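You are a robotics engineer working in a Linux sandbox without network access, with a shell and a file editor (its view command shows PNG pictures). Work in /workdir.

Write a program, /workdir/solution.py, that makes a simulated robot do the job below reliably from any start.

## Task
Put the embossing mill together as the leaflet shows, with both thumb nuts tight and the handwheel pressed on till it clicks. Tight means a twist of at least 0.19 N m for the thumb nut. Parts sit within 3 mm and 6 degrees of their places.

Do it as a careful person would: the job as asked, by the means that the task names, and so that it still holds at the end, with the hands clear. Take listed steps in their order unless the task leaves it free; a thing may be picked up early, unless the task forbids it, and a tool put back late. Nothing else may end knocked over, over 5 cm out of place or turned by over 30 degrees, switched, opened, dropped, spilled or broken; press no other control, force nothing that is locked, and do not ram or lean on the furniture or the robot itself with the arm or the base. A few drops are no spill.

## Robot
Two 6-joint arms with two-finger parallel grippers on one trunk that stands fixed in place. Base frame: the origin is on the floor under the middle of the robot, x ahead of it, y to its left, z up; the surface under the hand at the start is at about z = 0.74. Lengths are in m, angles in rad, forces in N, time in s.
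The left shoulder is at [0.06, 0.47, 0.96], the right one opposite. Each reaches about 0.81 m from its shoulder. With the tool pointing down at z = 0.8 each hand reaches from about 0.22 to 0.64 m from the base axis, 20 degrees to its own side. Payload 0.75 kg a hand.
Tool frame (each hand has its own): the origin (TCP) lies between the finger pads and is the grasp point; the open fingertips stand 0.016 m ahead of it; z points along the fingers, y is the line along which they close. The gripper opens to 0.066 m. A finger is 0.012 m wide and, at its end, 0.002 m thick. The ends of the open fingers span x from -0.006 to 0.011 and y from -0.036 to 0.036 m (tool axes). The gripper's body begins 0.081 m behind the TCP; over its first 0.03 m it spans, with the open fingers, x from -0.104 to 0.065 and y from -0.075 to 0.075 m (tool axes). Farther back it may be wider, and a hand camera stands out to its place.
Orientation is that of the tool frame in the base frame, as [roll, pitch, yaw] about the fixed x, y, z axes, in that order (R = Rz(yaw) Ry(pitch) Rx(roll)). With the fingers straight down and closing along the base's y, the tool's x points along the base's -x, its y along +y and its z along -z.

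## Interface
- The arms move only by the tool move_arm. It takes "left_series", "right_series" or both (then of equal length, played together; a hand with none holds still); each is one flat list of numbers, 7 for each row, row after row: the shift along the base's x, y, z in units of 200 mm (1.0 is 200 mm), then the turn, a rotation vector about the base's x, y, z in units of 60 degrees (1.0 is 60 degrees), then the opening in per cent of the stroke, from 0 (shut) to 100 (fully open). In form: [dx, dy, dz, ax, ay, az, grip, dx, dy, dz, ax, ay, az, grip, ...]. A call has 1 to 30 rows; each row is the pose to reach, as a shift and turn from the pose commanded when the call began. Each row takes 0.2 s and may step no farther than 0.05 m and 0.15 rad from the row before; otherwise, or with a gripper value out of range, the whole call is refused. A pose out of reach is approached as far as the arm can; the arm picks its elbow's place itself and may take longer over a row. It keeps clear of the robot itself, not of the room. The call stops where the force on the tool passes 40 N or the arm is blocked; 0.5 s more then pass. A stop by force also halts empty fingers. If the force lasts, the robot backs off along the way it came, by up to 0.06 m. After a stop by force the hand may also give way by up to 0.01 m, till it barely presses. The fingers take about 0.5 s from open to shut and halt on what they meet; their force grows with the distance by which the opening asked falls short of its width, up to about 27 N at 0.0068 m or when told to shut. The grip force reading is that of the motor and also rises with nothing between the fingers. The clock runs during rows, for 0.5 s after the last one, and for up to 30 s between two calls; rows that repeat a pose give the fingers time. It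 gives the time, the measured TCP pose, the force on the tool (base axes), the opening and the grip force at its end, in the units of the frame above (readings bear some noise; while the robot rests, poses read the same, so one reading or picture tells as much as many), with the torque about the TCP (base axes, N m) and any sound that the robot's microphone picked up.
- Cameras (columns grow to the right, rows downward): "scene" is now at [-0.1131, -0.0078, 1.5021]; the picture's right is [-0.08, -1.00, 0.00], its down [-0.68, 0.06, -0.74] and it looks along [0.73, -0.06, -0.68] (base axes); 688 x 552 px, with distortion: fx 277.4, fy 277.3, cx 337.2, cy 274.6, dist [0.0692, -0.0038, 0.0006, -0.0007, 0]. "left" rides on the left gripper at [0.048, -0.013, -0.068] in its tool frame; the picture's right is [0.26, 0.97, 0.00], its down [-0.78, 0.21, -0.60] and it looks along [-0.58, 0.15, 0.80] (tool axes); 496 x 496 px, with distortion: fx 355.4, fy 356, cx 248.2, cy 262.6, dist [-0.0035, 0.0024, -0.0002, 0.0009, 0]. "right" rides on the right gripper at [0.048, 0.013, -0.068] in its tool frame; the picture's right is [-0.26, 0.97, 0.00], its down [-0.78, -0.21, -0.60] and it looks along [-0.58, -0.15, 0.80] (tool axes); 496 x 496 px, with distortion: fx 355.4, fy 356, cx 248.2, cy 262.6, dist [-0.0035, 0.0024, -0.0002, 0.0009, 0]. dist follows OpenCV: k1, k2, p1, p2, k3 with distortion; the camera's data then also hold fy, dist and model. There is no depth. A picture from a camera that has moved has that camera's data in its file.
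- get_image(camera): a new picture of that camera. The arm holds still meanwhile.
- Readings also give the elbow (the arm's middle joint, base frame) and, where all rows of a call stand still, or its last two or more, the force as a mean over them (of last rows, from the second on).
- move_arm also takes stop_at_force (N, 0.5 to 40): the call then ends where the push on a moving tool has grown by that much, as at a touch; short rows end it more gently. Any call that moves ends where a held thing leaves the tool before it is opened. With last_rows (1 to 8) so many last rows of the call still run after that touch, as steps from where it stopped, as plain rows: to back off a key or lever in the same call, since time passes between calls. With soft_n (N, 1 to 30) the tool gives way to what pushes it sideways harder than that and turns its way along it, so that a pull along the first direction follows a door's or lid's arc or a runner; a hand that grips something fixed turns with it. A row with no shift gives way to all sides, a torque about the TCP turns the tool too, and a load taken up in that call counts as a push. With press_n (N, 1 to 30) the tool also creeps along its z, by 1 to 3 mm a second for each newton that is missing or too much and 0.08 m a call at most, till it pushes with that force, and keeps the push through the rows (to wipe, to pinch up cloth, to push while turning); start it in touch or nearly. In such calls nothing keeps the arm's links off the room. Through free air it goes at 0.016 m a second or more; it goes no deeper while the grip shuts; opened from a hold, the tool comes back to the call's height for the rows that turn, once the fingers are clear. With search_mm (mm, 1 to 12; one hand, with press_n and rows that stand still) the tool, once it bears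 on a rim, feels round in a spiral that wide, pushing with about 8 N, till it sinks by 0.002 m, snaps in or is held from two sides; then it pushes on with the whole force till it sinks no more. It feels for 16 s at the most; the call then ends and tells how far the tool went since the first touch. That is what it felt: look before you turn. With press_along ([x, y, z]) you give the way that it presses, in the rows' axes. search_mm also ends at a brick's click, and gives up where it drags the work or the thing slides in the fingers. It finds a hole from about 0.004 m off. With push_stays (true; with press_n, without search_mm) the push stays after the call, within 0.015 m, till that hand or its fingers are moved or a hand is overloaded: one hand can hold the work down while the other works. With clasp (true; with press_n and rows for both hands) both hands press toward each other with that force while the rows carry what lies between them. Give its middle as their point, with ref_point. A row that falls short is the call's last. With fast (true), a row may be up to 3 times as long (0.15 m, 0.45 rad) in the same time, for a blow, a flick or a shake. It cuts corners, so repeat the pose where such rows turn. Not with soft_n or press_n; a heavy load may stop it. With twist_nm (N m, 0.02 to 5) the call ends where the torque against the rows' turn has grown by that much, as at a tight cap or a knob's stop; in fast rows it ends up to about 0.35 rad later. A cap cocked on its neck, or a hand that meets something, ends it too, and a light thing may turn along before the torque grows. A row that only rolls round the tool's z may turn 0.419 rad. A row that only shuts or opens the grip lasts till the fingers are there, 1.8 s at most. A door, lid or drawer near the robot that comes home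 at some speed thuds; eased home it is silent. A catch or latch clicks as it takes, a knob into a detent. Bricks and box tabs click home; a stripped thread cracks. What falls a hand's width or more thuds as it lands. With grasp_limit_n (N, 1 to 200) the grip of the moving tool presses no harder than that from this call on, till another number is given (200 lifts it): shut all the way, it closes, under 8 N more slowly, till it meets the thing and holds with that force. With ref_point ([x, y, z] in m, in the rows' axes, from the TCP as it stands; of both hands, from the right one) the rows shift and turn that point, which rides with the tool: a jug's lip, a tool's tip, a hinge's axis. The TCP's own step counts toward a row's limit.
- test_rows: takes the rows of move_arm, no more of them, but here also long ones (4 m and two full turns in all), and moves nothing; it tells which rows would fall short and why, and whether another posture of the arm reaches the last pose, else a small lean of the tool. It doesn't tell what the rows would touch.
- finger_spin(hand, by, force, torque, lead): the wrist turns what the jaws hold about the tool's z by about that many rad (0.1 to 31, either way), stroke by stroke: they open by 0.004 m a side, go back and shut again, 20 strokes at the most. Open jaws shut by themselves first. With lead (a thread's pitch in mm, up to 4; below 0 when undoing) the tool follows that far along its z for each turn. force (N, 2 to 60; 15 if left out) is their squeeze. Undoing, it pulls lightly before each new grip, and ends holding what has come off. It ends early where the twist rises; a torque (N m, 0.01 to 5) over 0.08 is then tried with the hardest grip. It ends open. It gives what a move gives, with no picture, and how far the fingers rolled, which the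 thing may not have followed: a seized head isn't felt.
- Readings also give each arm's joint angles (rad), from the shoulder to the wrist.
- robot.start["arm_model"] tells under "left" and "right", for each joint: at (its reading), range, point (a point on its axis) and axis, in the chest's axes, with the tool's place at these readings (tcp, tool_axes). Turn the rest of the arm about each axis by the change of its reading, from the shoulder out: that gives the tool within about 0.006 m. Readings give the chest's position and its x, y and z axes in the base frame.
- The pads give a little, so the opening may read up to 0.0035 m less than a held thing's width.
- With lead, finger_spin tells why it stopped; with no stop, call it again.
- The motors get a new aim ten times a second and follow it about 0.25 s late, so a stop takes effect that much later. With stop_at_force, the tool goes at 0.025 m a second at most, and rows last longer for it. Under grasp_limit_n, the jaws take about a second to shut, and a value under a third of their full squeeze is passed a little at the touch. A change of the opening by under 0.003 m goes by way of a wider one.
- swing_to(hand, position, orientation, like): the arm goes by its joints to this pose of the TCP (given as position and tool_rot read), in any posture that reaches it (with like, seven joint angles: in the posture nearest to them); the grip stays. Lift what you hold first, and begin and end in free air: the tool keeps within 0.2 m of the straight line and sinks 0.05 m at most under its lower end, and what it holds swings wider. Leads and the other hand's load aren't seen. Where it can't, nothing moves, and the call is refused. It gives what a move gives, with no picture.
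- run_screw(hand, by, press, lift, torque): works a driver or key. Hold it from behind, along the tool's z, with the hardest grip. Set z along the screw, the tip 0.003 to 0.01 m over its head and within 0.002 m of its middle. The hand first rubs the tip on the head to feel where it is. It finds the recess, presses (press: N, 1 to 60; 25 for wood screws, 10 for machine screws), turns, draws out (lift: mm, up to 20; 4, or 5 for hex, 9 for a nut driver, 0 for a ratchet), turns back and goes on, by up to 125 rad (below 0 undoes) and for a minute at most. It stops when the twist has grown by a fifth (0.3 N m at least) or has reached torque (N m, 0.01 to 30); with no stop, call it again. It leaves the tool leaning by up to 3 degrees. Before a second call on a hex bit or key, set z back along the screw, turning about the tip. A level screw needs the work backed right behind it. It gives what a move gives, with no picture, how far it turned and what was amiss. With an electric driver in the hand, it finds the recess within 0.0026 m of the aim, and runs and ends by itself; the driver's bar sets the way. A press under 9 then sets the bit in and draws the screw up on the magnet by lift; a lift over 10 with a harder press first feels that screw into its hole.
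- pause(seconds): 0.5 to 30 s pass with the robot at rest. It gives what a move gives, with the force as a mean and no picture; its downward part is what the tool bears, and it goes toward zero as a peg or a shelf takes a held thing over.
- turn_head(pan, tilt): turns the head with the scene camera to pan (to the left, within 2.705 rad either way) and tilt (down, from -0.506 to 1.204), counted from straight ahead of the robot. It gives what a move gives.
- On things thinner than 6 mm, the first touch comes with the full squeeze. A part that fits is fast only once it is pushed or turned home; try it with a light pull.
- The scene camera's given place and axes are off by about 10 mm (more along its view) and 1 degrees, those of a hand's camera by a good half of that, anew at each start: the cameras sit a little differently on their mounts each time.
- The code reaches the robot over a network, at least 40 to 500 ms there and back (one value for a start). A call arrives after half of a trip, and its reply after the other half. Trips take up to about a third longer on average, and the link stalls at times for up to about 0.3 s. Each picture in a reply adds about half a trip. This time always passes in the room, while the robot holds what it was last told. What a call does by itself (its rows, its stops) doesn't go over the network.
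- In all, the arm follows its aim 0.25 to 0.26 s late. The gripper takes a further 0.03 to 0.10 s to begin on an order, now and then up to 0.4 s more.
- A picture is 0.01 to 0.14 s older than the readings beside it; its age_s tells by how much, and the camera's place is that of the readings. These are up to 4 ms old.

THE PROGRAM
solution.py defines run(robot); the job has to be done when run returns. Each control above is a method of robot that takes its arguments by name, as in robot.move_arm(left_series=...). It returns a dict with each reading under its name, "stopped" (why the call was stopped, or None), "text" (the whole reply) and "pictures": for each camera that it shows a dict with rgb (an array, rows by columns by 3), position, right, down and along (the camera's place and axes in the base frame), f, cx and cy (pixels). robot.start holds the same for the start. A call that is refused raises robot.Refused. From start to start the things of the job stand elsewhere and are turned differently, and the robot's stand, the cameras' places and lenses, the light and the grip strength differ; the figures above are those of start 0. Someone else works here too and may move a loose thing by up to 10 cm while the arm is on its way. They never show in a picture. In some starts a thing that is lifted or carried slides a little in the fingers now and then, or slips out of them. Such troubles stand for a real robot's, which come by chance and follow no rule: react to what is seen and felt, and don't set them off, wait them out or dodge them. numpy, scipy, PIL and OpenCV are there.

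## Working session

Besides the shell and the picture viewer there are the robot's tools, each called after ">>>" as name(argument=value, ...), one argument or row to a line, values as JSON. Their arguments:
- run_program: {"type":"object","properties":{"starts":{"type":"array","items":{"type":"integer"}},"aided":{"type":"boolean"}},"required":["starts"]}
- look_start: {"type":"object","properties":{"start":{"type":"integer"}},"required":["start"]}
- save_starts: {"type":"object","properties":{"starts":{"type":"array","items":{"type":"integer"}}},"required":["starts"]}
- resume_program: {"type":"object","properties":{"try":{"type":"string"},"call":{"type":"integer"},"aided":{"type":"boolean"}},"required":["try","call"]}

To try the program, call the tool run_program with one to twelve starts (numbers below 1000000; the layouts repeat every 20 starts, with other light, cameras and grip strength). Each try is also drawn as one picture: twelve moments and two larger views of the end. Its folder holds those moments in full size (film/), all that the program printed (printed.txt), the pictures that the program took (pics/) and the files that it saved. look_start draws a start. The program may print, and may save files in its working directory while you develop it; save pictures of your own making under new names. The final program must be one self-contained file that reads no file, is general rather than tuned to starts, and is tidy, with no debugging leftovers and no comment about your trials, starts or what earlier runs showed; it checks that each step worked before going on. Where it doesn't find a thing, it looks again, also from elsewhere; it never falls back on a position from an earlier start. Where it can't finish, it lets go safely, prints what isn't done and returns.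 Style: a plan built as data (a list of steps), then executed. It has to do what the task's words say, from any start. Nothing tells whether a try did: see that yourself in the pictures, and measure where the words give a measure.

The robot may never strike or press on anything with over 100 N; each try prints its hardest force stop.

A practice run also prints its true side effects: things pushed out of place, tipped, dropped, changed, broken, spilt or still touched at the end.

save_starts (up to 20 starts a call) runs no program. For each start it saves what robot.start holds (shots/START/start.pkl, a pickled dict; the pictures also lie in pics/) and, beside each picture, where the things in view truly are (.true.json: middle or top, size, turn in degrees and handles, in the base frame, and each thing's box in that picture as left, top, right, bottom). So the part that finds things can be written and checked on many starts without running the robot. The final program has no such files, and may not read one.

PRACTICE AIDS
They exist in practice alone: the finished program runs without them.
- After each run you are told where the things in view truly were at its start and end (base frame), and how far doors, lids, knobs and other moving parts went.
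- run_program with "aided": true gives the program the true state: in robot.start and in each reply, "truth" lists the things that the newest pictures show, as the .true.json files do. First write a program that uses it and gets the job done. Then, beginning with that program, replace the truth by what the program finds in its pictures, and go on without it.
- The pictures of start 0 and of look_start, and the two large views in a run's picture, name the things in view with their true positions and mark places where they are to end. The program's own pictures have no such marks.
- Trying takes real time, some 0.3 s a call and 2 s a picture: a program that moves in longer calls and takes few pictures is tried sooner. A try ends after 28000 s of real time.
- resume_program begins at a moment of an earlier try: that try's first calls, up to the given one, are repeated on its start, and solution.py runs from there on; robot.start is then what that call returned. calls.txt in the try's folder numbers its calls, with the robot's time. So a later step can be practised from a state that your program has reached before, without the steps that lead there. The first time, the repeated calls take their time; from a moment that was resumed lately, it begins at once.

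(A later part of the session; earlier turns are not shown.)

```bash
cd /workdir; cat src/f_arm.py src/g_planning.py
```

```text
# ---------------------------------------------------------------- the arms

SHOULDERS = {'left': np.array([60.0, 470.0, 960.0]), 'right': np.array([60.0, -470.0, 960.0])}
UPPER_ARM, FOREARM, HAND = np.array([59.6, 0.0, 300.0]), 300.0, 199.8
LOWER = np.array([-2.9, -1.7, 0.5, -2.2, 0.3, -2.97])       # the joint ranges that are used
UPPER = np.array([2.9, 1.18, 3.0, 2.2, 2.13, 2.97])
MOUNTS = {'left': pose((47.7, -12.4, -68.2), rotation((-0.5439, -0.4185, 1.264))),
          'right': pose((47.6, 12.7, -67.1), rotation((-0.4483, -0.5822, 1.7591)))}
DOWN = turn(EY, 180)
STROKE = 66.0
SKY = TABLE + 140       # above this height the hands travel freely


class Trouble(Exception):
    """Something did not go as meant, and has to be tried anew."""


class Lost(Trouble):
    """A part is not where it was put, so that its step has to begin again."""


def about_y(a):
    return np.array([[np.cos(a), 0, np.sin(a)], [0, 1, 0], [-np.sin(a), 0, np.cos(a)]])


def about_z(a):
    return np.array([[np.cos(a), -np.sin(a), 0], [np.sin(a), np.cos(a), 0], [0, 0, 1]])


def forward(side, q):
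    upper = about_z(q[0]) @ about_y(q[1])
    fore = upper @ about_y(q[2])
    axes = fore @ about_z(q[3]) @ about_y(q[4]) @ about_z(q[5])
    return pose(SHOULDERS[side] + upper @ UPPER_ARM + FOREARM * fore[:, 2] + HAND * axes[:, 2], axes)


def inverse(side, T):
    wrist = T[:3, 3] - HAND * T[:3, 2] - SHOULDERS[side]
    upper, crook = np.linalg.norm(UPPER_ARM), np.arctan2(UPPER_ARM[0], UPPER_ARM[2])
    bend = np.arccos(np.clip((wrist @ wrist - upper ** 2 - FOREARM ** 2) / (2 * upper * FOREARM), -1, 1))
    pan = np.arctan2(wrist[1], wrist[0])
    lift = (np.arctan2(np.hypot(*wrist[:2]), wrist[2])
            - np.arctan2(FOREARM * np.sin(bend), upper + FOREARM * np.cos(bend)))
    M = (about_z(pan) @ about_y(lift + bend)).T @ T[:3, :3]
    return np.array([pan, lift - crook, bend + crook, np.arctan2(M[1, 2], M[0, 2]),
                     np.arccos(np.clip(M[2, 2], -1, 1)), np.arctan2(M[2, 1], -M[2, 0])])


def jacobian(side, q):
    T = forward(side, q)
    return np.array([difference(forward(side, q + 1e-5 * e), T) for e in np.eye(6)]).T * 1e5


class Arm:
    """One arm.  Joint angles are as read; the true ones differ by the offsets.

    A joint comes to rest sag beyond its command, and trails it by up to its friction band.
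    """

    BAND = np.array([2, 14, 4.5, 2.5, 2.5, 3]) * 1e-3

    def __init__(self, robot, side):
        self.robot, self.side = robot, side
        self.offsets, self.mount, self.white = np.zeros(6), MOUNTS[side], None
        self.sag, self.slack = np.array([0, 0.02, 0.01, 0, 0, 0]), np.zeros(6)
        self.opening = self.gripped = STROKE    # the opening asked for, and the one at which the fingers last shut
        self.held, self.hold = None, None       # the thing in the hand, and its pose in the tool frame
        self.clicks = 0                         # how often something was heard to click home
        self.read(robot.start)
        self.command, self.adrift = self.joints - self.sag, True

    def read(self, reply):
        sign = -1 if self.side == 'left' else 1
        q = np.array(reply[self.side + '_joint angles'])[[0, 1, 3, 4, 5, 6]] * [sign, 1, 1, sign, 1, sign]
        J = jacobian(self.side, q)[:3]
        miss = np.array(reply[self.side + '_position']) * 1000 - forward(self.side, q)[:3, 3]
        self.joints = q + J.T @ np.linalg.solve(J @ J.T + 1e4 * np.eye(3), miss)
        self.width = reply[self.side + '_grip_width'] * 1000
        self.reply = reply

    def at(self, q):
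        return forward(self.side, q + self.offsets)

    @property
    def tool(self):
        return self.at(self.joints)

    def solve(self, T):
        return inverse(self.side, T) - self.offsets

    def strain(self, T):
        """What a pose costs: nothing in mid range, and infinitely much out of reach."""
        q = self.solve(T)
        margin = np.minimum(q - LOWER, UPPER - q)
        if margin.min() < 0 or q[2] + self.offsets[2] < LOWER[2]:
            return np.inf
        return float((np.maximum(0, 1 - margin / [0.3, 0.2, 0.45, 1.5, 0.5, 0.4]) ** 2).sum() * 4)

    def picture(self):
        data = self.robot.get_image(camera=self.side)['pictures'][self.side]
        fingers = [(finger_shape(round(self.width, 1), 0.8), self.tool)]
        return Picture(data, self.tool @ self.mount, fingers, self.white)

    # -- moving

    def rows(self, commands):
        start = forward(self.side, self.command)
        twists = [difference(forward(self.side, q), start) for q in commands]
        return [float(v) for t in twists for v in (*t[:3] / 200, *t[3:] / np.radians(60), 100 * self.opening / STROKE)]

    def answered(self, reply, command):
        self.read(reply)
        self.command = command
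        self.clicks += any(word in line for line in reply['text'].splitlines() if line.startswith('heard')
                           for word in ('snap', 'click'))
        if reply['stopped']:
            self.command, self.slack, self.adrift = self.joints - self.sag, np.zeros(6), True
            raise Trouble(f'the {self.side} arm was stopped: {reply["stopped"]}')

    def send(self, commands, **options):
        jump = difference(forward(self.side, commands[0]), forward(self.side, self.command))
        count = 1 + int(max(np.linalg.norm(jump[:3]) / 35, np.linalg.norm(jump[3:]) / 0.11))
        commands = [self.command + (commands[0] - self.command) * i / count for i in range(1, count)] + commands
        for first in range(0, len(commands), 24):
            some = commands[first:first + 24]
            self.answered(self.robot.move_arm(**{self.side + '_series': self.rows(some)}, **options), some[-1])

    def commands(self, path, stride):
        """Commands that lead through the joint path, in steps that make up for sag and friction."""
        q, commands = self.joints, []
        for target in path:
            turned = np.abs(target - q) @ [1, 1, 1, 1, 1, 1]
            between = [self.at(q + t * (target - q)) for t in np.linspace(0, 1, 2 + int(turned / 0.3))]
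            steps = np.array([difference(A, B) for A, B in zip(between[1:], between)])
            count = int(np.ceil(len(steps) * max(np.linalg.norm(steps[:, :3], axis=1).max() / stride,
                                                 np.linalg.norm(steps[:, 3:], axis=1).max() / 0.09, 1e-3)))
            for i in range(1, count + 1):
                self.slack = np.clip(self.slack + 14 * (target - q) / count, -0.9 * self.BAND, 0.9 * self.BAND)
                commands.append(q + (target - q) * i / count - self.sag + self.slack)
            q = target
        return commands

    def follow(self, path, stride=28.0, free=True):
        """Runs through a joint path.  In free air the outcome also corrects the sag."""
        before = path[-2] if len(path) > 1 else self.joints
        commands = self.commands(path, stride)
        self.send(commands + commands[-1:] * (1 + (len(commands) > 4)))
        force = np.array(self.reply[self.side + '_contact_force'])
        if free and (force[2] > 14 or np.linalg.norm(force) > 21):
            raise Trouble(f'the {self.side} hand bears on something')
        if free and force[2] < 6:
            moved, lead = self.joints - before, self.command - self.joints
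            sliding = moved * np.sign(path[-1] - before) > 0.002 + self.BAND / 2
            self.slack = np.where(sliding, np.sign(moved) * self.BAND, np.clip(lead + self.sag, -self.BAND, self.BAND))
            self.sag = self.slack - lead

    def line(self, T, start=None):
        """The joint path of a straight move."""
        start = self.tool if start is None else start
        twist = difference(T, start)
        count = 1 + int(np.linalg.norm(twist[:3]) / 15)
        path = [self.solve(nudged(start, twist * i / count)) for i in range(1, count + 1)]
        if any(q[2] + self.offsets[2] < 0.3 or (q < LOWER - 0.2).any() or (q > UPPER + 0.07).any() for q in path):
            raise Trouble(f'the {self.side} arm cannot reach that far')
        return path

    def move(self, T, stride=20.0, free=True):
        self.follow(self.line(T), stride, free)

    def lowest(self, T):
        points = [apply(T, np.concatenate(hand_shape(STROKE).corners))]
        if self.held:
            points.append(apply(T @ self.hold, self.held.kind.corners))
        return np.concatenate(points)[:, 2].min()

    def raised(self, T):
        """The pose lifted to travelling height, and drawn toward the shoulder if reach calls for it."""
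        T = shift(z=max(0, SKY - self.lowest(T))) @ T
        inward = unit((SHOULDERS[self.side] - T[:3, 3]) * [1, 1, 0])
        for _ in range(30):
            if self.solve(T)[2] + min(self.offsets[2], 0) >= LOWER[2]:
                break
            T = shift(*5 * inward) @ T
        return T

    def travel(self, T):
        """Goes to a pose by way of the free air above the bench."""
        if self.adrift:
            self.anchor()
        self.follow([self.solve(U) for U in (self.raised(self.tool), self.raised(T), T)])

    def anchor(self):
        """Rises into free air and sets the robot's commanded pose outright, so that rows count from a known one."""
        self.follow([self.solve(self.raised(shift(z=10) @ self.tool))], free=False)
        command = self.joints - self.sag
        T = forward(self.side, command)
        self.answered(self.robot.swing_to(hand=self.side, position=(T[:3, 3] / 1000).tolist(),
                                          orientation=Rotation.from_matrix(T[:3, :3]).as_euler('xyz').tolist()), command)
        self.slack, self.adrift = np.zeros(6), False

    def settle(self, T, tolerance=0.4, loose=EZ, tries=5):
        """Brings the tool to a near pose in small steps; along the loose direction it may be farther off."""
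        weight = np.zeros((6, 6))
        weight[:3, :3], weight[3:, 3:] = np.eye(3) - 0.72 * np.outer(loose, loose), 35 * np.eye(3)
        for _ in range(tries):
            miss = weight @ difference(T, self.tool)
            if np.linalg.norm(miss) < tolerance:
                break
            if np.linalg.norm(miss) > 2.5:
                self.move(T, stride=8.0)
                continue
            J = weight @ jacobian(self.side, self.joints + self.offsets)
            step = np.linalg.solve(J.T @ J + np.diag((1800 * self.BAND) ** 2 * 10), J.T @ miss)
            self.follow([self.joints + step * (np.abs(step) > 0.0003)])

    def push(self, vector):
        """Shifts the command, whether the tool can follow or not."""
        self.send([inverse(self.side, shift(*vector) @ forward(self.side, self.command))])

    def roll(self, angle, stride=0.4):
        """Turns the last joint alone, to that angle."""
        change = angle - self.command[5]
        count = 1 + int(abs(change) / stride)
        axis = forward(self.side, self.command)[:3, 2] / np.radians(60)
        rows = [float(v) for i in [*range(1, count + 1), count]
                for v in (0, 0, 0, *axis * change * i / count, 100 * self.opening / STROKE)]
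        self.answered(self.robot.move_arm(**{self.side + '_series': rows}), np.r_[self.command[:5], angle])

    @property
    def twist(self):
        """The torque with which the tool turns things about its axis, in N m."""
        return -np.array(self.reply[self.side + '_wrist_torque']) @ self.tool[:3, 2]

    def relax(self):
        """Stops pushing: commands the place where the arm is."""
        self.slack = np.zeros(6)
        count = 2 + int(np.abs(self.joints - self.sag - self.command).max() / 0.02)
        self.send([self.command + t * (self.joints - self.sag - self.command) for t in np.linspace(0, 1, count)[1:]])

    def open(self, width=STROKE):
        self.opening = min(width, STROKE)
        self.send([self.command])

    def shut(self, limit=200):
        self.opening = 0.0
        self.send([self.command], grasp_limit_n=limit)
        self.gripped = self.width


# ---------------------------------------------------------------- choosing grips and views

@dataclass(eq=False)
class Thing:
    kind: Kind
    pose: np.ndarray

    @property
    def body(self):
        return self.kind.shape, self.pose

    @property
    def middle(self):
        return apply(self.pose, self.kind.middle)


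@dataclass
class Site:
    """Where a part is to be gripped or let go, and what the hand has to keep clear of there."""
    pose: np.ndarray
    things: list
    floor: float = TABLE
    way: np.ndarray = None      # the direction in which the hand comes and goes; by default its own
    play: float = 7.0           # how far the fingers stand off the part on each side
    upright: bool = False       # the tool has to stand in line with the part
    room: float = 0.5           # the least gap that the hand has to keep


@dataclass
class Choice:
    arm: Arm
    grip: np.ndarray
    width: float
    tools: list                 # the tool's pose at each site
    cost: float


def gap(shape, T, things):
    """Roughly the least distance between a shape and the things, up to 10 mm."""
    least, points = 10.0, apply(T, shape.edges[:, :3])
    for thing in things:
        local = apply(inv(thing.pose), points)
        corners = thing.kind.corners
        local = local[((local > corners.min(0) - 10) & (local < corners.max(0) + 10)).all(1)]
        if len(local):
            rim = apply(inv(T) @ thing.pose, thing.kind.shape.edges[::2, :3])
            least = min(least, -thing.kind.shape.depth(local).max(), -shape.depth(rim).max())
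    return least


def withdrawn(tool, site, distance):
    return shift(*distance * (-tool[:3, 2] if site.way is None else site.way)) @ tool


def crowding(tool, width, site):
    """What it costs that the open hand comes near things on its way in and out."""
    hand = hand_shape(round(min(width + 2 * site.play, STROKE)))
    least = 3 + apply(tool, np.concatenate(hand.corners))[:, 2].min() - site.floor
    least = least if least > 3 + site.room else -np.inf
    for distance in (0, 12, 30, 55):
        if least > site.room:
            least = min(least, gap(hand, withdrawn(tool, site, distance), site.things))
    return max(0.0, 8 - least) ** 2 / 10 if least > site.room else np.inf


def choose(arms, kind, sites, grips=None):
    """The arm and grip that serve best at all the sites, or None."""
    options = []
    for arm in arms:
        for hold, width, cost in grips or kind.grips:
            ranked = []
            for site in sites:
                tools = [T for T in (site.pose @ twin @ hold for twin in kind.twins)
                         if T[2, 2] < (-0.995 if site.upright else -0.6)]
                costs = [arm.strain(T) + 0.5 * arm.strain(withdrawn(T, site, 25)) + 6 * (1 + T[2, 2])
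                         + (abs(arm.solve(T)[5]) if site.upright else 0) for T in tools]
                ranked.append(sorted((r for r in zip(costs, tools) if r[0] < np.inf), key=lambda r: r[0]))
            if all(ranked):
                options.append((cost + sum(r[0][0] for r in ranked), cost, arm, hold, width, ranked))
    best = None
    for bound, cost, arm, hold, width, ranked in sorted(options, key=lambda option: option[0]):
        if best and bound >= best.cost:
            break
        tools = []
        for site, candidates in zip(sites, ranked):
            least, tool = np.inf, None
            for strain, T in candidates if cost < np.inf else ():
                if strain < least and (total := strain + crowding(T, width, site)) < least:
                    least, tool = total, T
            cost += least
            tools.append(tool)
        if cost < (best.cost if best else np.inf):
            best = Choice(arm, hold, width, tools, cost)
    return best


def view(arm, point, distance, roll=0.0, lean=0.0):
    """A pose from which the hand's camera sees a point above the fingertips, rolled and leaning about as wished."""
    sight = unit(np.array([12.0, 0, 16]) - arm.mount[:3, 3])
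    bearing = np.degrees(np.arctan2(*(point - SHOULDERS[arm.side])[1::-1]))
    rated = []
    for r in range(-150, 151, 15):
        for tilt in range(-10, 51, 10):
            T = turn(EZ, bearing) @ turn(EY, -tilt) @ turn(EZ, r) @ DOWN
            T[:3, 3] = point - apply(T, arm.mount[:3, 3] + distance * sight)
            if arm.lowest(T) > SKY - 5 and T[0, 3] > 240:
                rated.append((arm.strain(T) + abs(r - roll) / 30 + abs(tilt - lean) / 10, T))
    cost, T = min(rated, key=lambda r: r[0], default=(np.inf, None))
    return T if cost < np.inf else None
```

```bash
cd /workdir; cat src/h_job.py src/j_plan.py
```

```text
# ---------------------------------------------------------------- seeing where things are

WORKPLACE = shift(325, -10, TABLE) @ turn(EZ, -70)      # where both hands reach all of the frame from above
SCAN = [(560, -60), (580, -310), (600, 200), (380, -200), (380, 170), (560, -440), (580, 340), (690, -50), (340, 0)]
FRAME_SEEN = 0.46                                       # the least score of a true sighting
NEW_STAND = 1 / np.r_[14, 14, np.inf, np.inf, np.inf, 0.07]     # a frame seen this far off has been moved


def levelled(T):
    """The frame's pose as it stands on the table."""
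    return shift(*apply(T, FRAME.middle)[:2], TABLE) @ turn(EZ, heading(T))


class Bench:
    """The arms, and what they have seen of the frame and the parts."""

    def __init__(self, robot):
        self.robot = robot
        self.arms = [Arm(robot, 'right'), Arm(robot, 'left')]
        self.busy = list(self.arms)         # the arms that are not at their resting places
        self.frame, self.loose = None, []
        self.seats = []                     # (kind, pose in the frame) of the parts put in
        self.sightings = []                 # (arm, joints, camera pose in the frame, number of the frame's stand)
        self.stands = []
        self.built = FRAME                  # the frame with those parts in it
        self.hints = []                     # places near which a lost part is looked for first
        self.insertion = None               # the part that is being put in

    @property
    def mill(self):
        return [self.frame] + [Thing(kind, self.frame.pose @ seat) for kind, seat in self.seats]

    def add(self, kind, seat):
        self.seats.append((kind, seat))
        self.built = replace(FRAME, shape=FRAME.shape.carrying([(kind.shape, seat) for kind, seat in self.seats]))

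    def rest(self, arm):
        side = np.sign(SHOULDERS[arm.side][1])
        arm.travel(shift(290, 330 * side, 970) @ turn(EZ, -30 * side) @ DOWN)
        if arm in self.busy:
            self.busy.remove(arm)

    def use(self, arm):
        """Gives the bench to one arm."""
        for other in list(self.busy):
            if other is not arm:
                self.rest(other)
        self.busy = [arm]

    def look(self, arm, point, distance, roll=0.0, lean=0.0):
        T = view(arm, np.asarray(point, float), distance, roll, lean)
        if T is None:
            return None
        self.use(arm)
        arm.travel(T)
        return arm.picture()

    def by_nearness(self, point):
        return sorted(self.arms, key=lambda arm: (bool(arm.held), np.linalg.norm(SHOULDERS[arm.side][:2] - point[:2])))

    # -- calibration

    def calibrate_camera(self, arm):
        """Finds the camera's true place on the hand from the fingers' outlines, and the table's colour."""
        self.rest(arm)
        cov = spread(7, 0.35)
        for width in (STROKE, 42, 54, STROKE):
            arm.open(width)
            picture, fingers = arm.picture(), finger_shape(round(arm.width, 1))
            picture.fingers, T = [], arm.tool
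            for _ in range(5):
                found = fit(picture, fingers, T, carried(cov, picture.eye, T[:3, 3]), keep=8)
                T = found.pose
                if found.score > 0.65:
                    break
            if found.score > 0.6:
                arm.mount = inv(T) @ picture.camera
                cov = carried(found.cov, T[:3, 3], picture.eye) + spread(0.25, 0.02)
                if arm.white is not None:
                    return arm.open()
                side = np.sign(SHOULDERS[arm.side][1])
                bare = picture.project(np.array([(x, side * y, TABLE) for x in range(250, 430, 6)
                                                 for y in range(120, 390, 6)], float))
                colours = picture.sample(picture.smooth, bare[picture.inside(bare)][None])[0]
                colours = colours[colours[:, 1] > 0.7 * np.percentile(colours[:, 1], 80)]
                unclipped = colours[colours.max(1) < 248]
                arm.white = np.median(unclipped if len(unclipped) > 20 else colours, 0)
        raise Trouble(f'the {arm.side} camera does not show the fingers clearly')

    def adjust(self):
        """The joint offsets of both arms, and the frame's stands, that best explain all sightings."""
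        def misses(x):
            out = [x[:12] / 0.04]
            for arm, joints, camera, stand in self.sightings:
                a, (sx, sy, yaw) = 6 * self.arms.index(arm), x[12:].reshape(-1, 3)[stand]
                seen = shift(sx, sy, TABLE) @ turn(EZ, yaw) @ camera @ inv(arm.mount)
                out.append(difference(seen, forward(arm.side, joints + x[a:a + 6])) / ([1.2] * 3 + [0.005] * 3))
            return np.concatenate(out)
        start = np.concatenate([arm.offsets for arm in self.arms] + self.stands)
        x = least_squares(misses, start, loss='soft_l1', f_scale=2, x_scale='jac').x
        self.arms[0].offsets, self.arms[1].offsets = x[:6], x[6:12]
        self.stands = list(x[12:].reshape(-1, 3))
        self.frame.pose = shift(*self.stands[-1][:2], TABLE) @ turn(EZ, self.stands[-1][2])

    def sight(self, arm, picture):
        """Adds a sighting of the frame; if it is not where it was, it has a new stand."""
        known, shape, found = any(a is arm for a, *_ in self.sightings), self.built.shape, None
        for mm, degrees in ((0, 0), (25, 15)) if known else ():
            T = self.frame.pose
            cov = carried(spread(5, 1.2), arm.tool[:3, 3], T[:3, 3]) + spread((mm, mm, 0), (0, 0, degrees))
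            found = fit(picture, shape, T, cov, keep=8)
            if found.score > FRAME_SEEN:
                break
        if not found or found.score <= FRAME_SEEN:
            found = next(iter(find(picture, self.built, 1.5 if known else 4)), None)
            if not found or found.score <= FRAME_SEEN:
                return False
            facing = EX if self.frame is None else self.frame.pose[:3, 1]
            T = max((found.pose @ twin for twin in HALF_TURN), key=lambda U: U[:3, 1] @ facing)
            found = fit(picture, shape, T, carried(spread(1, 0.5), picture.eye, T[:3, 3]))
        if self.frame is None or known and np.linalg.norm(difference(found.pose, self.frame.pose) * NEW_STAND) > 1:
            self.frame = Thing(FRAME, levelled(found.pose))
            self.new_stand()
        self.sightings.append((arm, arm.joints, inv(found.pose) @ picture.camera, len(self.stands) - 1))
        self.adjust()
        return True

    def new_stand(self):
        self.stands.append(np.r_[self.frame.pose[:2, 3], heading(self.frame.pose)])

    def search_frame(self):
        """Looks where the frame was, and then over the whole bench, until it is seen."""
        points = SCAN
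        if self.frame:
            points = [self.frame.pose[:2, 3]] + SCAN
            self.new_stand()
        for point in points:
            for arm in self.by_nearness(np.array(point)):
                picture = self.look(arm, (*point, TABLE + 40), 350)
                if picture and self.sight(arm, picture):
                    return
        raise Trouble('the mill frame is not to be seen')

    def measure_frame(self, rolls):
        """Looks at the frame from several sides with each hand, which also calibrates the arms."""
        for arm in sorted(self.arms, key=lambda a: a not in self.busy):
            seen = 0
            for roll in [*rolls, 30, -30, 110, -110]:
                if seen < len(rolls):
                    picture = self.look(arm, self.frame.middle, 290, roll, 10 * (roll == 0))
                    seen += bool(picture and self.sight(arm, picture))
            if not seen:
                raise Trouble(f'the {arm.side} camera does not show the mill frame')

    # -- close looks

    def see_frame(self, arm, picture, seat=None, kind=None):
        """The frame's pose as this picture shows it, close to the hand."""
        others = [(arm.held.kind.shape, arm.tool @ arm.hold)] if arm.held else []
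        others += [(kind.shape, self.frame.pose @ seat)] if kind else []
        T, best = self.frame.pose, None
        for mm, degrees in ((2, 1), (6, 3), (15, 8)):
            cov = carried(spread(2, 0.5), arm.tool[:3, 3], T[:3, 3]) + spread((mm, mm, 0), (0, 0, degrees))
            found = fit(picture, self.built.shape, T, cov, others)
            best = found if best is None or found.score > best.score + 0.03 else best
            if best.score > 0.48:
                break
        if best.score < 0.33:
            raise Trouble('the mill frame is not where it was')
        self.frame.pose = levelled(best.pose)
        return best.pose

    def see_hold(self, arm, picture, frame=None):
        """Renews the pose of the held part in the hand; it may have slid in the fingers."""
        kind, tool = arm.held.kind, arm.tool
        T, pivot = tool @ arm.hold, apply(tool, (3.4, 0, 12))
        others = [] if frame is None else [(self.built.shape, frame)]
        best = None
        for mm, degrees in ((0.6, 1.0), (2.5, 5), (6, 14)):
            cov = carried(spread((mm, 0.4, mm), (1.2, degrees, 1.2), tool), pivot, T[:3, 3])
            found = fit(picture, kind.shape, T, cov, others)
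            best = found if best is None or found.score > best.score + 0.05 else best
            if mm > 1 and best.score > 0.45:
                break
        if best.score < 0.25:
            raise Trouble(f'the {kind.name} is not to be seen in the hand')
        arm.hold = inv(tool) @ kind.nearest(best.pose, T)

    def see_part(self, arm, picture, thing, mm):
        """Renews the pose of a lying part; False if it is not there."""
        kind, others = thing.kind, [t.body for t in self.loose + self.mill if t is not thing]
        best = None
        for scale, tilt in ((1, 0.7), (2.5, 0.7), (1.5, 6)):
            cov = spread(mm * scale, (tilt, tilt, 1.2 * mm * scale))
            found = fit(picture, kind.shape, thing.pose, carried(cov, thing.middle, thing.pose[:3, 3]), others)
            best = found if best is None or found.score > best.score + 0.05 else best
            if best.score > 0.52:
                break
        if best.score > 0.42:
            thing.pose = kind.nearest(right_way_round(picture, kind, best, others).pose, thing.pose)
        return best.score > 0.42

    # -- surveys

    def note(self, picture, kinds):
        """Enters the loose parts that a picture shows."""
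        for kind in kinds:
            for found in find(picture, kind, others=[thing.body for thing in self.mill]):
                thing = Thing(kind, found.pose)
                near = [t for t in self.loose + self.mill[1:] if np.linalg.norm(t.middle - thing.middle) < 18
                        or t.kind.shape.depth(apply(inv(t.pose), thing.middle[None]))[0] > -3]
                if found.score > 0.45 and not near:
                    self.loose.append(thing)

    def forget(self, things):
        """Drops what is known of these parts, but for where to look for them first."""
        self.loose = [thing for thing in self.loose if thing not in things]
        self.hints = [thing.middle for thing in things] + self.hints

    def survey(self, wanted, points):
        """Looks at the points, from changing sides, until as many parts of each kind are known as wanted."""
        def missing():
            return [kind for kind, count in wanted.items() if sum(t.kind is kind for t in self.loose) < count]
        for roll in (0, 70, -70):
            for point in points:
                if not missing():
                    return
                for arm in self.by_nearness(np.array(point)):
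                    picture = self.look(arm, (*point[:2], TABLE + 20), 310, roll)
                    if picture:
                        self.note(picture, missing())
                        break
        if missing():
            raise Trouble('not to be seen: ' + ', '.join(kind.name for kind in missing()))


# ---------------------------------------------------------------- the plan

@dataclass
class Step:
    title: str
    actions: tuple
    kind: Kind = None
    seat: np.ndarray = None     # the part's pose in the frame
    contacts: tuple = ()        # (distance from the seat where the part meets a guide, how well it has to be in line)
    way: np.ndarray = field(default_factory=lambda: EZ)


SET_IN = (put_in, check_seat)
SCREW_ON = (start_nut, run_nut_down, tighten_nut, check_seat)
PRESS_ON = (slide_on, press_home, check_seat)
SIDES = {'far from the handwheel': -HOUSING, 'by the handwheel': HOUSING}
PLAN = [
    Step('find the frame and the parts', (prepare,)),
    Step('slide the frame within reach of both hands', (bring_frame,)),
    Step('rubber roller', SET_IN, RUBBER_ROLLER, shift(z=40), ((61, 1.5), (8, 0.7))),
    *[Step(f'bearing {side}', SET_IN, BEARING, shift(x, 0, 45), ((51, 0.7),)) for side, x in SIDES.items()],
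    Step('brass roller', SET_IN, BRASS_ROLLER, shift(z=72), ((29, 1.5), (7, 0.7))),
    *[Step(f'pressure block {side}', SET_IN, BLOCK, shift(x, 0, 72), ((24, 0.7),)) for side, x in SIDES.items()],
    *[Step(f'clamp bar {side}', SET_IN, BAR, shift(x, 0, POST_TOP), ((20, 0.6),)) for side, x in SIDES.items()],
    *[Step(f'thumb nut {side}', SCREW_ON, NUT, shift(x, POST, 104), ((13, 0.6),)) for side, x in SIDES.items()],
    *[Step(f'feed table {side}', SET_IN, FEED_TABLE, shift(0, y, 48), ((6, 0.7),))
      for side, y in (('by the studs', PILLAR[1]), ('by the dowels', -PILLAR[1]))],
    Step('handwheel', PRESS_ON, WHEEL, shift(68, 0, 72), ((16, 0.7),), EX),
]
ATTEMPTS = 5


def clear(bench, arm):
    """Gets a hand into free air, and notes whether it still holds its part."""
    if arm.held and arm.width < arm.gripped - 4:
        bench.hints.insert(0, arm.tool[:2, 3])
        arm.held = None
    if not arm.held and arm.opening == 0:
        arm.open(arm.width + 8)
    arm.anchor()
    if not arm.held:
        arm.open()


def recover(bench):
    for arm in bench.busy:
        clear(bench, arm)
    if bench.frame:
        bench.search_frame()


def carry_out(bench, step):
    """Goes through a step's actions; one that fails is tried anew."""
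    done = 0
    for attempt in range(ATTEMPTS):
        try:
            if attempt:
                recover(bench)
            while done < len(step.actions):
                step.actions[done](bench, step)
                done += 1
            return True
        except Exception as trouble:
            print(f'{step.title}: {trouble}')
            done *= not isinstance(trouble, Lost)
    return False


def withdraw(bench):
    """Sets down what a hand still holds, and takes both hands out of the way."""
    for arm in list(bench.busy):
        for _ in range(2):
            try:
                clear(bench, arm)
                if arm.held:
                    put_aside(bench, arm)
                bench.rest(arm)
                break
            except Exception as trouble:
                print(f'withdrawing the {arm.side} hand: {trouble}')


def run(robot):
    bench, steps = Bench(robot), list(PLAN)
    while steps and carry_out(bench, steps[0]):
        steps.pop(0)
    withdraw(bench)
    print('Not done: ' + '; '.join(step.title for step in steps) if steps else 'The mill is put together.')
```

```bash
cd /workdir; cat src/i_skills.py
```

```text
# ---------------------------------------------------------------- handling

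FRICTION_RADIUS = 113.0     # how far from its middle the frame bears on the table
SEATED = 2.9                # a part that is seen this near its seat, and goes no farther, is home
DETOUR = 5.0                # what it costs to set a part down and grip it anew
STAGES = [(330, -230), (340, 190), (290, -300), (300, 270), (390, -170), (390, 130), (480, -40)]


def source_site(bench, thing):
    others = [t for t in bench.loose + bench.mill if t is not thing]
    return Site(thing.pose, others, floor=thing.kind.foot(thing.pose), play=4)


def pick(bench, thing, choice):
    """Grips a lying part, steering by two looks at it, and lifts it; False if it does not lie as planned."""
    arm, kind, site = choice.arm, thing.kind, source_site(bench, thing)
    bench.use(arm)
    arm.open()
    planned, hold = thing.pose, inv(choice.tools[0]) @ thing.pose
    arm.travel(withdrawn(choice.tools[0], site, 60))
    for distance, mm in ((24, 4.0), (12, 1.5)):
        if not bench.see_part(arm, arm.picture(), thing, mm):
            bench.loose.remove(thing)
            return False
        off = difference(thing.pose, planned)
        if np.linalg.norm(off[:3]) > 12 or np.linalg.norm(off[3:]) > 0.2:
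            return False
        tool = thing.pose @ inv(hold)
        if distance == 12:
            arm.open(choice.width + 2 * site.play + 1)
        arm.move(withdrawn(tool, site, distance), stride=12)
    arm.settle(withdrawn(tool, site, 10), 0.9, tool[:3, 2], tries=3)
    arm.move(withdrawn(tool, site, 1), stride=4)
    arm.settle(tool, 0.9, np.zeros(3), tries=2)
    arm.shut()
    if abs(arm.width - choice.width) > 4:
        width = arm.width
        arm.open(choice.width + 2 * site.play)
        arm.move(withdrawn(tool, site, 40))
        raise Trouble(f'the fingers shut to {width:.1f} mm on the {kind.name}')
    arm.held, arm.hold = thing, nudged(hold, difference(inv(arm.tool) @ thing.pose, hold) * [1, 0, 1, 0, 1, 0])
    bench.loose.remove(thing)
    arm.move(shift(z=15) @ arm.tool, stride=6)
    arm.follow([arm.solve(arm.raised(arm.tool))])
    bench.see_hold(arm, arm.picture())
    return True


def let_go(arm, play, way, distance):
    """Opens the fingers a little and draws the hand back."""
    arm.relax()
    arm.held = None
    arm.open(arm.width + 2 * play + 1)
    arm.move(shift(*distance * way) @ arm.tool, stride=8)


def set_down(bench, arm, T):
    """Puts the held part on the table, at about that pose."""
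    thing = arm.held
    tool = T @ inv(arm.hold)
    arm.travel(shift(z=25) @ tool)
    arm.settle(shift(z=8) @ tool, 1.0, tries=3)
    arm.move(shift(z=-4) @ tool, stride=3, free=False)
    thing.pose = arm.tool @ arm.hold
    thing.pose = shift(z=TABLE - thing.kind.foot(thing.pose)) @ thing.pose
    let_go(arm, 6, -tool[:3, 2], 35)
    bench.loose.append(thing)


def put_aside(bench, arm):
    """Frees a hand by setting its part down on a free spot."""
    kind = arm.held.kind
    for site in free_sites(bench, arm.held, SAME):
        choice = choose([arm], kind, [replace(site, floor=TABLE - 6)], [(inv(arm.hold), arm.width, 0)])
        if choice:
            return set_down(bench, arm, choice.tools[0] @ arm.hold)
    raise Trouble(f'there is no room to set the {kind.name} down')


def as_held(arm, site):
    """The choice of bringing the held part to a site just as it sits in the fingers, or None."""
    return choose([arm], arm.held.kind, [replace(site, play=0, room=-0.5)], [(inv(arm.hold), arm.width, 0)])


def fetch(bench, step):
    """Gets the step's part into a hand that can put it in, by way of a free spot on the table if need be."""
    kind = step.kind
    for arm in bench.arms:
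        if arm.held:
            if choice := as_held(arm, target_site(bench, step)):
                bench.use(arm)
                return choice
            put_aside(bench, arm)
    for _ in range(6):
        if not any(thing.kind is kind for thing in bench.loose):
            bench.survey({kind: 1}, bench.hints + SCAN)
        things = [thing for thing in bench.loose if thing.kind is kind]
        route = best_route(bench, things, target_site(bench, step))
        if route is None:
            bench.forget(things)
            bring_frame(bench, step)
            raise Trouble(f'no grip gets the {kind.name} from where it lies to its place')
        thing, choice, direct = route
        lying = thing.pose
        if not pick(bench, thing, choice):
            if thing not in bench.loose:
                bench.survey({kind: len(things)}, [thing.middle] + SCAN)
        elif direct:
            return choice
        else:
            set_down(bench, choice.arm, choice.tools[1] @ inv(choice.tools[0]) @ lying)
    raise Trouble(f'the {kind.name} could not be picked up')


def best_route(bench, things, target):
    """Which of the things to take, with which grip, and whether that grip also serves at the target."""
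    kind = things[0].kind
    things = [thing for thing in things if gap(kind.shape, thing.pose, [bench.frame]) < 3] or things
    routes = [(choice.cost, thing, choice, True) for thing in things
              if (choice := choose(bench.arms, kind, [source_site(bench, thing), target]))]
    if min((route[0] for route in routes), default=np.inf) > DETOUR:
        routes += [(DETOUR + cost, thing, choice, False) for thing in things
                   for cost, choice in stagings(bench, thing, target)]
    return min(routes, key=lambda route: route[0])[1:] if routes else None


def free_sites(bench, thing, rest):
    """Places on the table where there is room for a part."""
    kind, others = thing.kind, [t for t in bench.loose + bench.mill if t is not thing]
    for spot in STAGES:
        for yaw in (-90, -45, 0, 45) if kind is not NUT else (0,):
            T = shift(*spot, TABLE - kind.foot(rest)) @ turn(EZ, yaw) @ rest
            if gap(kind.shape, T, others) >= 10:
                yield Site(T, others, play=4)


def stagings(bench, thing, target):
    """Grips, with their costs, that take the part to a spot from which it can be gripped for the target."""
    kind, spot = thing.kind, None
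    for site in free_sites(bench, thing, SAME):
        if spot is not None and np.linalg.norm(site.pose[:2, 3] - spot) > 1:
            break
        first = choose(bench.arms, kind, [source_site(bench, thing), site])
        second = first and choose(bench.arms, kind, [site, target])
        if second:
            spot = site.pose[:2, 3]
            yield first.cost + second.cost, first


def misfit(kind, T, goal, way):
    """How far the ends of a part stand off the goal along the way, and by how much at most they are off that line."""
    points = kind.middle + np.array([[1], [-1]]) * 0.42 * np.ptp(kind.corners, axis=0) * np.eye(3)[:, None]
    off = (apply(T, points) - apply(goal, points)).reshape(-1, 3)
    along = off @ way
    return along, np.linalg.norm(off - along[:, None] * way, axis=1).max()


class Insertion:
    """Steers a held part along a straight way to its seat in the frame."""

    def __init__(self, bench, choice, step):
        self.bench, self.arm, self.step, self.kind = bench, choice.arm, step, step.kind
        self.frame = bench.frame.pose
        self.seat = self.kind.nearest(step.seat, inv(self.frame) @ choice.tools[-1] @ self.arm.hold)
        self.left_at = None         # how far from its seat the part was let go

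    @property
    def way(self):
        return self.frame[:3, :3] @ self.step.way

    @property
    def misfit(self):
        return misfit(self.kind, self.arm.tool @ self.arm.hold, self.frame @ self.seat, self.way)

    @property
    def offset(self):
        return self.misfit[0].mean()

    def tool(self, offset):
        """The tool's pose with the part that far from its seat."""
        return shift(*offset * self.way) @ self.frame @ self.seat @ inv(self.arm.hold)

    def look(self):
        picture = self.arm.picture()
        self.frame = self.bench.see_frame(self.arm, picture)
        self.bench.see_hold(self.arm, picture, self.frame)

    def approach(self):
        self.arm.travel(self.tool(self.step.contacts[0][0] + 18))
        self.look()

    def align(self, offset, tolerance):
        """Brings the part in line at that distance from its seat, and checks it in a picture."""
        if not as_held(self.arm, target_site(self.bench, self.step)):
            raise Trouble(f'the {self.kind.name} has slid too far in the fingers')
        for attempt in range(3):
            self.arm.settle(self.tool(offset), 0.75 * tolerance, self.way, tries=6)
            self.look()
            if self.misfit[1] < tolerance * (1.4 + 0.5 * attempt) and abs(self.offset - offset) < 3:
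                return

    def push(self, distance, gain, most):
        """Pushes the part on along its way, and toward its line."""
        aside = (self.frame @ self.seat - self.arm.tool @ self.arm.hold)[:3, 3]
        aside -= self.way * (aside @ self.way)
        self.arm.push(np.clip(gain * aside, -most, most) - distance * self.way)

    def sink(self, depth, patience):
        """Advances the part till it is that far from its seat; while it stands on a rim, it is slid toward its line."""
        self.arm.move(self.tool(depth), stride=3.5, free=False)
        pressed = 0
        while self.offset > depth and pressed < patience:
            before = self.offset
            self.push(1.8 if pressed < 3 else 0.4, 1.5 if pressed else 0.8, 1.5)
            pressed = pressed + 1 if before - self.offset < 0.5 else 0
        return self.offset <= depth

    def back_off(self, contact):
        self.arm.move(self.tool(contact + 9), stride=6, free=False)
        self.look()

    def enter(self, contact, tolerance):
        """Gets the part past the place where it first meets its guides."""
        for _ in range(4):
            self.align(contact + 4, tolerance)
            if self.sink(max(contact - 4.5, 3), patience=6):
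                return
            self.back_off(contact)
        raise Trouble(f'the {self.kind.name} does not go in')

    def home(self):
        self.sink(-2.5, patience=2)
        self.look()
        return self.offset < SEATED - 0.5 or self.misfit[0].max() < SEATED

    def hand_over(self):
        """From now on the frame bears the part, and the hand must not lift it out."""
        self.left_at, self.arm.held = self.offset, None

    def release(self, play=3):
        """Leaves the part where it is, and draws the hand back to where its camera shows all of it."""
        if self.arm.held:
            self.hand_over()
        if self.arm.opening == 0:
            let_go(self.arm, play, self.way, min(self.step.contacts[0][0], 30) + 15)
            self.arm.open()

    def inspect(self):
        """Looks at the part that was let go, and gives how far its farther end is from the seat."""
        bench, arm, kind = self.bench, self.arm, self.kind
        self.frame = bench.frame.pose
        if np.linalg.norm((self.tool(30) - arm.tool)[:3, 3]) > 45:
            bench.use(arm)
            arm.travel(self.tool(35))
        picture, seat = arm.picture(), shift(*self.left_at * self.step.way) @ self.seat
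        self.frame = bench.see_frame(arm, picture, seat, kind)
        goal, best = self.frame @ self.seat, None
        for mm, degrees in ((1.5, 1.5), (4, 6)):
            found = fit(picture, kind.shape, self.frame @ seat, spread(mm, degrees), [(bench.built.shape, self.frame)])
            best = found if best is None or found.score > best.score + 0.05 else best
            if best.score > 0.45:
                break
        along, aside = misfit(kind, kind.nearest(best.pose, goal), goal, self.way)
        if best.score < 0.3 or aside > 3.5:
            bench.hints.insert(0, goal[:2, 3])
            raise Lost(f'the {kind.name} is not in its place')
        self.left_at = along.mean()
        return along.max()


def target_site(bench, step):
    F = bench.frame.pose
    return Site(F @ step.seat, bench.mill, way=F[:3, :3] @ step.way, play=3, upright=step.kind is NUT)


def bring_near(bench, step):
    bench.insertion = Insertion(bench, fetch(bench, step), step)
    bench.insertion.approach()
    return bench.insertion


def put_in(bench, step):
    insertion = bring_near(bench, step)
    for contact in step.contacts:
        insertion.enter(*contact)
    for _ in range(3):
        if insertion.home():
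            return
        insertion.back_off(contact[0])
        insertion.enter(*contact)
    if not insertion.home():
        raise Trouble(f'the {step.kind.name} sticks {insertion.offset:.1f} mm short of its seat')


def check_seat(bench, step):
    """Lets the part go and looks at it; one that has not come to its seat is taken out again."""
    insertion = bench.insertion
    insertion.release()
    if (high := insertion.inspect()) > SEATED:
        bench.loose.insert(0, Thing(step.kind, insertion.frame @ shift(*insertion.left_at * step.way) @ insertion.seat))
        raise Lost(f'the {step.kind.name} stands {high:.1f} mm off its seat')
    bench.add(step.kind, step.seat)


# -- the nuts

SWING = 2.75        # a stroke turns the wrist from this angle on one side to the same on the other
LIGHT = 12          # the grip for running a nut down, in N
SNUG, TIGHT = 0.15, 0.31    # wrist torques in N m; the latter allows for friction and for the reading's error


def start_nut(bench, step):
    """Sets the nut on its stud and gives it a first turn."""
    insertion = bring_near(bench, step)
    insertion.enter(*step.contacts[0])
    insertion.sink(3, patience=1)
    insertion.look()
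    insertion.hand_over()
    insertion.arm.shut(LIGHT)
    insertion.arm.roll(SWING)


def regrip_nut(insertion, angle):
    """Opens the fingers, turns the wrist back to that angle and centres it over the nut; gives the nut's height."""
    arm = insertion.arm
    if arm.opening == 0:
        arm.open(42)
        arm.push(8 * EZ)
        arm.roll(angle)
    height = insertion.inspect()
    T = insertion.frame @ shift(z=insertion.left_at + 22.5) @ insertion.step.seat @ DOWN
    T = arm.at(np.r_[arm.solve(T)[:5], angle])
    if abs(arm.joints[5] - angle) > 0.2:
        arm.move(shift(z=15) @ arm.at(np.r_[arm.solve(T)[:5], arm.joints[5]]))
        arm.roll(angle)
    arm.move(T, stride=4)
    arm.settle(T, 1.0, np.zeros(3), tries=3)
    return height


def run_nut_down(bench, step):
    """Turns the nut stroke by stroke until it bears on its bar."""
    insertion, arm, heights = bench.insertion, bench.insertion.arm, []
    while len(heights) < 4 or heights[-4] - heights[-1] > 0.8:
        heights.append(regrip_nut(insertion, -SWING))
        arm.shut(LIGHT)
        arm.push(-1.5 * EZ)
        near = heights[-1] < 2.3
        for angle in np.linspace(-SWING, SWING, 12 if near else 2)[1:]:
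            arm.roll(angle)
            if near and arm.twist > SNUG:
                return
    raise Trouble(f'the thumb nut goes no farther, {heights[-1]:.1f} mm above its bar')


def tighten_nut(bench, step):
    insertion, arm = bench.insertion, bench.insertion.arm
    regrip_nut(insertion, 0)
    arm.shut()
    if abs(arm.width - 23) > 4:
        raise Trouble('the fingers missed the thumb nut')
    unloaded = arm.twist
    while arm.command[5] < SWING:
        arm.roll(arm.command[5] + (0.03 if arm.twist - unloaded > 0.08 else 0.12))
        if min(arm.twist, arm.twist - unloaded) > TIGHT:
            return insertion.release(8)
    raise Trouble('the thumb nut does not come tight')


# -- the handwheel

def slide_on(bench, step):
    """Threads the wheel onto its shaft."""
    insertion, (contact, tolerance) = bring_near(bench, step), step.contacts[0]
    for _ in range(5):
        insertion.align(contact + 4, tolerance)
        insertion.arm.settle(insertion.tool(contact + 1), 0.5, insertion.way)
        for _ in range(9):
            insertion.push(2, 0.6, 1)
            if insertion.offset < contact - 8:
                return insertion.hand_over()
        insertion.back_off(contact)
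    raise Trouble('the handwheel does not go onto its shaft')


def press_home(bench, step):
    """Presses the wheel on till it clicks; if nothing is heard, a light pull has to show that it is fast."""
    insertion, arm = bench.insertion, bench.insertion.arm
    if arm.opening:
        insertion.inspect()
        arm.move(insertion.tool(insertion.left_at), stride=6)
        arm.shut()
    clicks = arm.clicks
    for _ in range(14):
        insertion.push(3.5, 0.3, 0.5)
        if arm.clicks > clicks:
            break
    else:
        arm.move(insertion.tool(0), free=False)
        for _ in range(5):
            insertion.push(-3, 0, 0)
            if insertion.offset > 4:
                insertion.left_at = insertion.offset
                raise Trouble('the handwheel has not clicked')
    insertion.left_at = 0.0
    insertion.release(8)


# -- the frame

def towed(T, hitch, middle):
    """The poses through which the frame slides when it is pulled by a point of its own till its middle is there."""
    path = [T]
    for _ in range(4):
        step = (middle + path[-1][:3, :3] @ hitch - apply(T, hitch)) * [1, 1, 0] / 20
        path = [T]
        for _ in range(20):
            lever = path[-1][:3, :3] @ hitch * [1, 1, 0]
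            swing = np.degrees(np.cross(lever, step)[2] / (FRICTION_RADIUS ** 2 + lever @ lever))
            path.append(shift(*step) @ path[-1] @ about(hitch, EZ, swing))
    return path


def towing(bench, middle):
    """The grip on a pillar that brings the frame there best turned, with the pads facing the pull; and its path."""
    start, ways = bench.frame.pose, []
    pull = unit(apply(inv(start), middle))
    for hitch in [np.array([sx * PILLAR[0], sy * PILLAR[1], 39]) for sx in SIGNS for sy in SIGNS]:
        path = towed(start, hitch, middle)
        grips = [(grip(hitch, side * apply(turn(EZ, askew), pull), lean, 5), 16.0, (askew / 20) ** 2 + abs(lean) / 20)
                 for askew in (0, -15, 15, -30, 30, -45, 45) for side in SIGNS for lean in range(-45, 46, 15)]
        sites = [Site(T, [Thing(kind, T @ seat) for kind, seat in [(FRAME, SAME)] + bench.seats] + bench.loose, play=4)
                 for T in (path[0], path[-1])]
        choice = choose(bench.arms, FRAME, sites, grips)
        if choice:
            ways.append((choice.cost + abs(wrapped(heading(path[-1]) - heading(WORKPLACE))) / 2, choice, path))
    if not ways:
        raise Trouble('the mill frame is out of reach')
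    return min(ways, key=lambda way: way[0])[1:]


def tow(bench, middle):
    """Slides the frame over the table by one of its pillars."""
    choice, path = towing(bench, middle)
    arm = choice.arm
    bench.use(arm)
    arm.open()
    arm.travel(path[0] @ choice.grip @ shift(z=-85))
    for distance in (35, 20):
        seen = bench.see_frame(arm, arm.picture())
        arm.move(seen @ choice.grip @ shift(z=-distance), stride=10)
        arm.open(choice.width + 9 + (distance > 20) * 20)
    arm.settle(seen @ choice.grip @ shift(z=-20), 0.9, arm.tool[:3, 2], tries=3)
    arm.move(seen @ choice.grip, stride=5)
    arm.shut()
    hold, lag = inv(path[0]) @ arm.tool, np.zeros(3)
    for i in (8, 14, 18, 20, 20, 20):
        if abs(arm.width - choice.width) > 4 or np.linalg.norm(lag) > 55:
            break
        aim = shift(*lag) @ path[i] @ hold
        arm.move(aim, stride=9, free=False)
        lag = (aim - arm.tool)[:3, 3] * [1, 1, 0]
        bench.frame.pose = levelled(arm.tool @ inv(hold))
        if np.linalg.norm((path[-1] @ hold - arm.tool)[:2, 3]) < 6:
            break
    let_go(arm, 4, -arm.tool[:3, 2], 45)
    arm.open()
    bench.search_frame()


def prepare(bench, step):
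    for arm in bench.arms:
        if arm.white is None:
            bench.calibrate_camera(arm)
    bench.search_frame()
    bench.measure_frame((0, 75, -75))
    bench.survey(Counter(step.kind for step in PLAN if step.kind), SCAN[1:3] * 2 + SCAN)


def bring_frame(bench, step):
    """Tows the frame straight out from between the boards, and then sideways to the workplace."""
    for attempt in range(6):
        off = (WORKPLACE - bench.frame.pose)[:3, 3]
        if np.abs(off).max() < 12 + 2 * attempt:
            return bench.measure_frame((0, 80))
        tow(bench, WORKPLACE[:3, 3] - off * EY * (off[0] < -50))
    raise Trouble('the mill frame does not come to the workplace')
```

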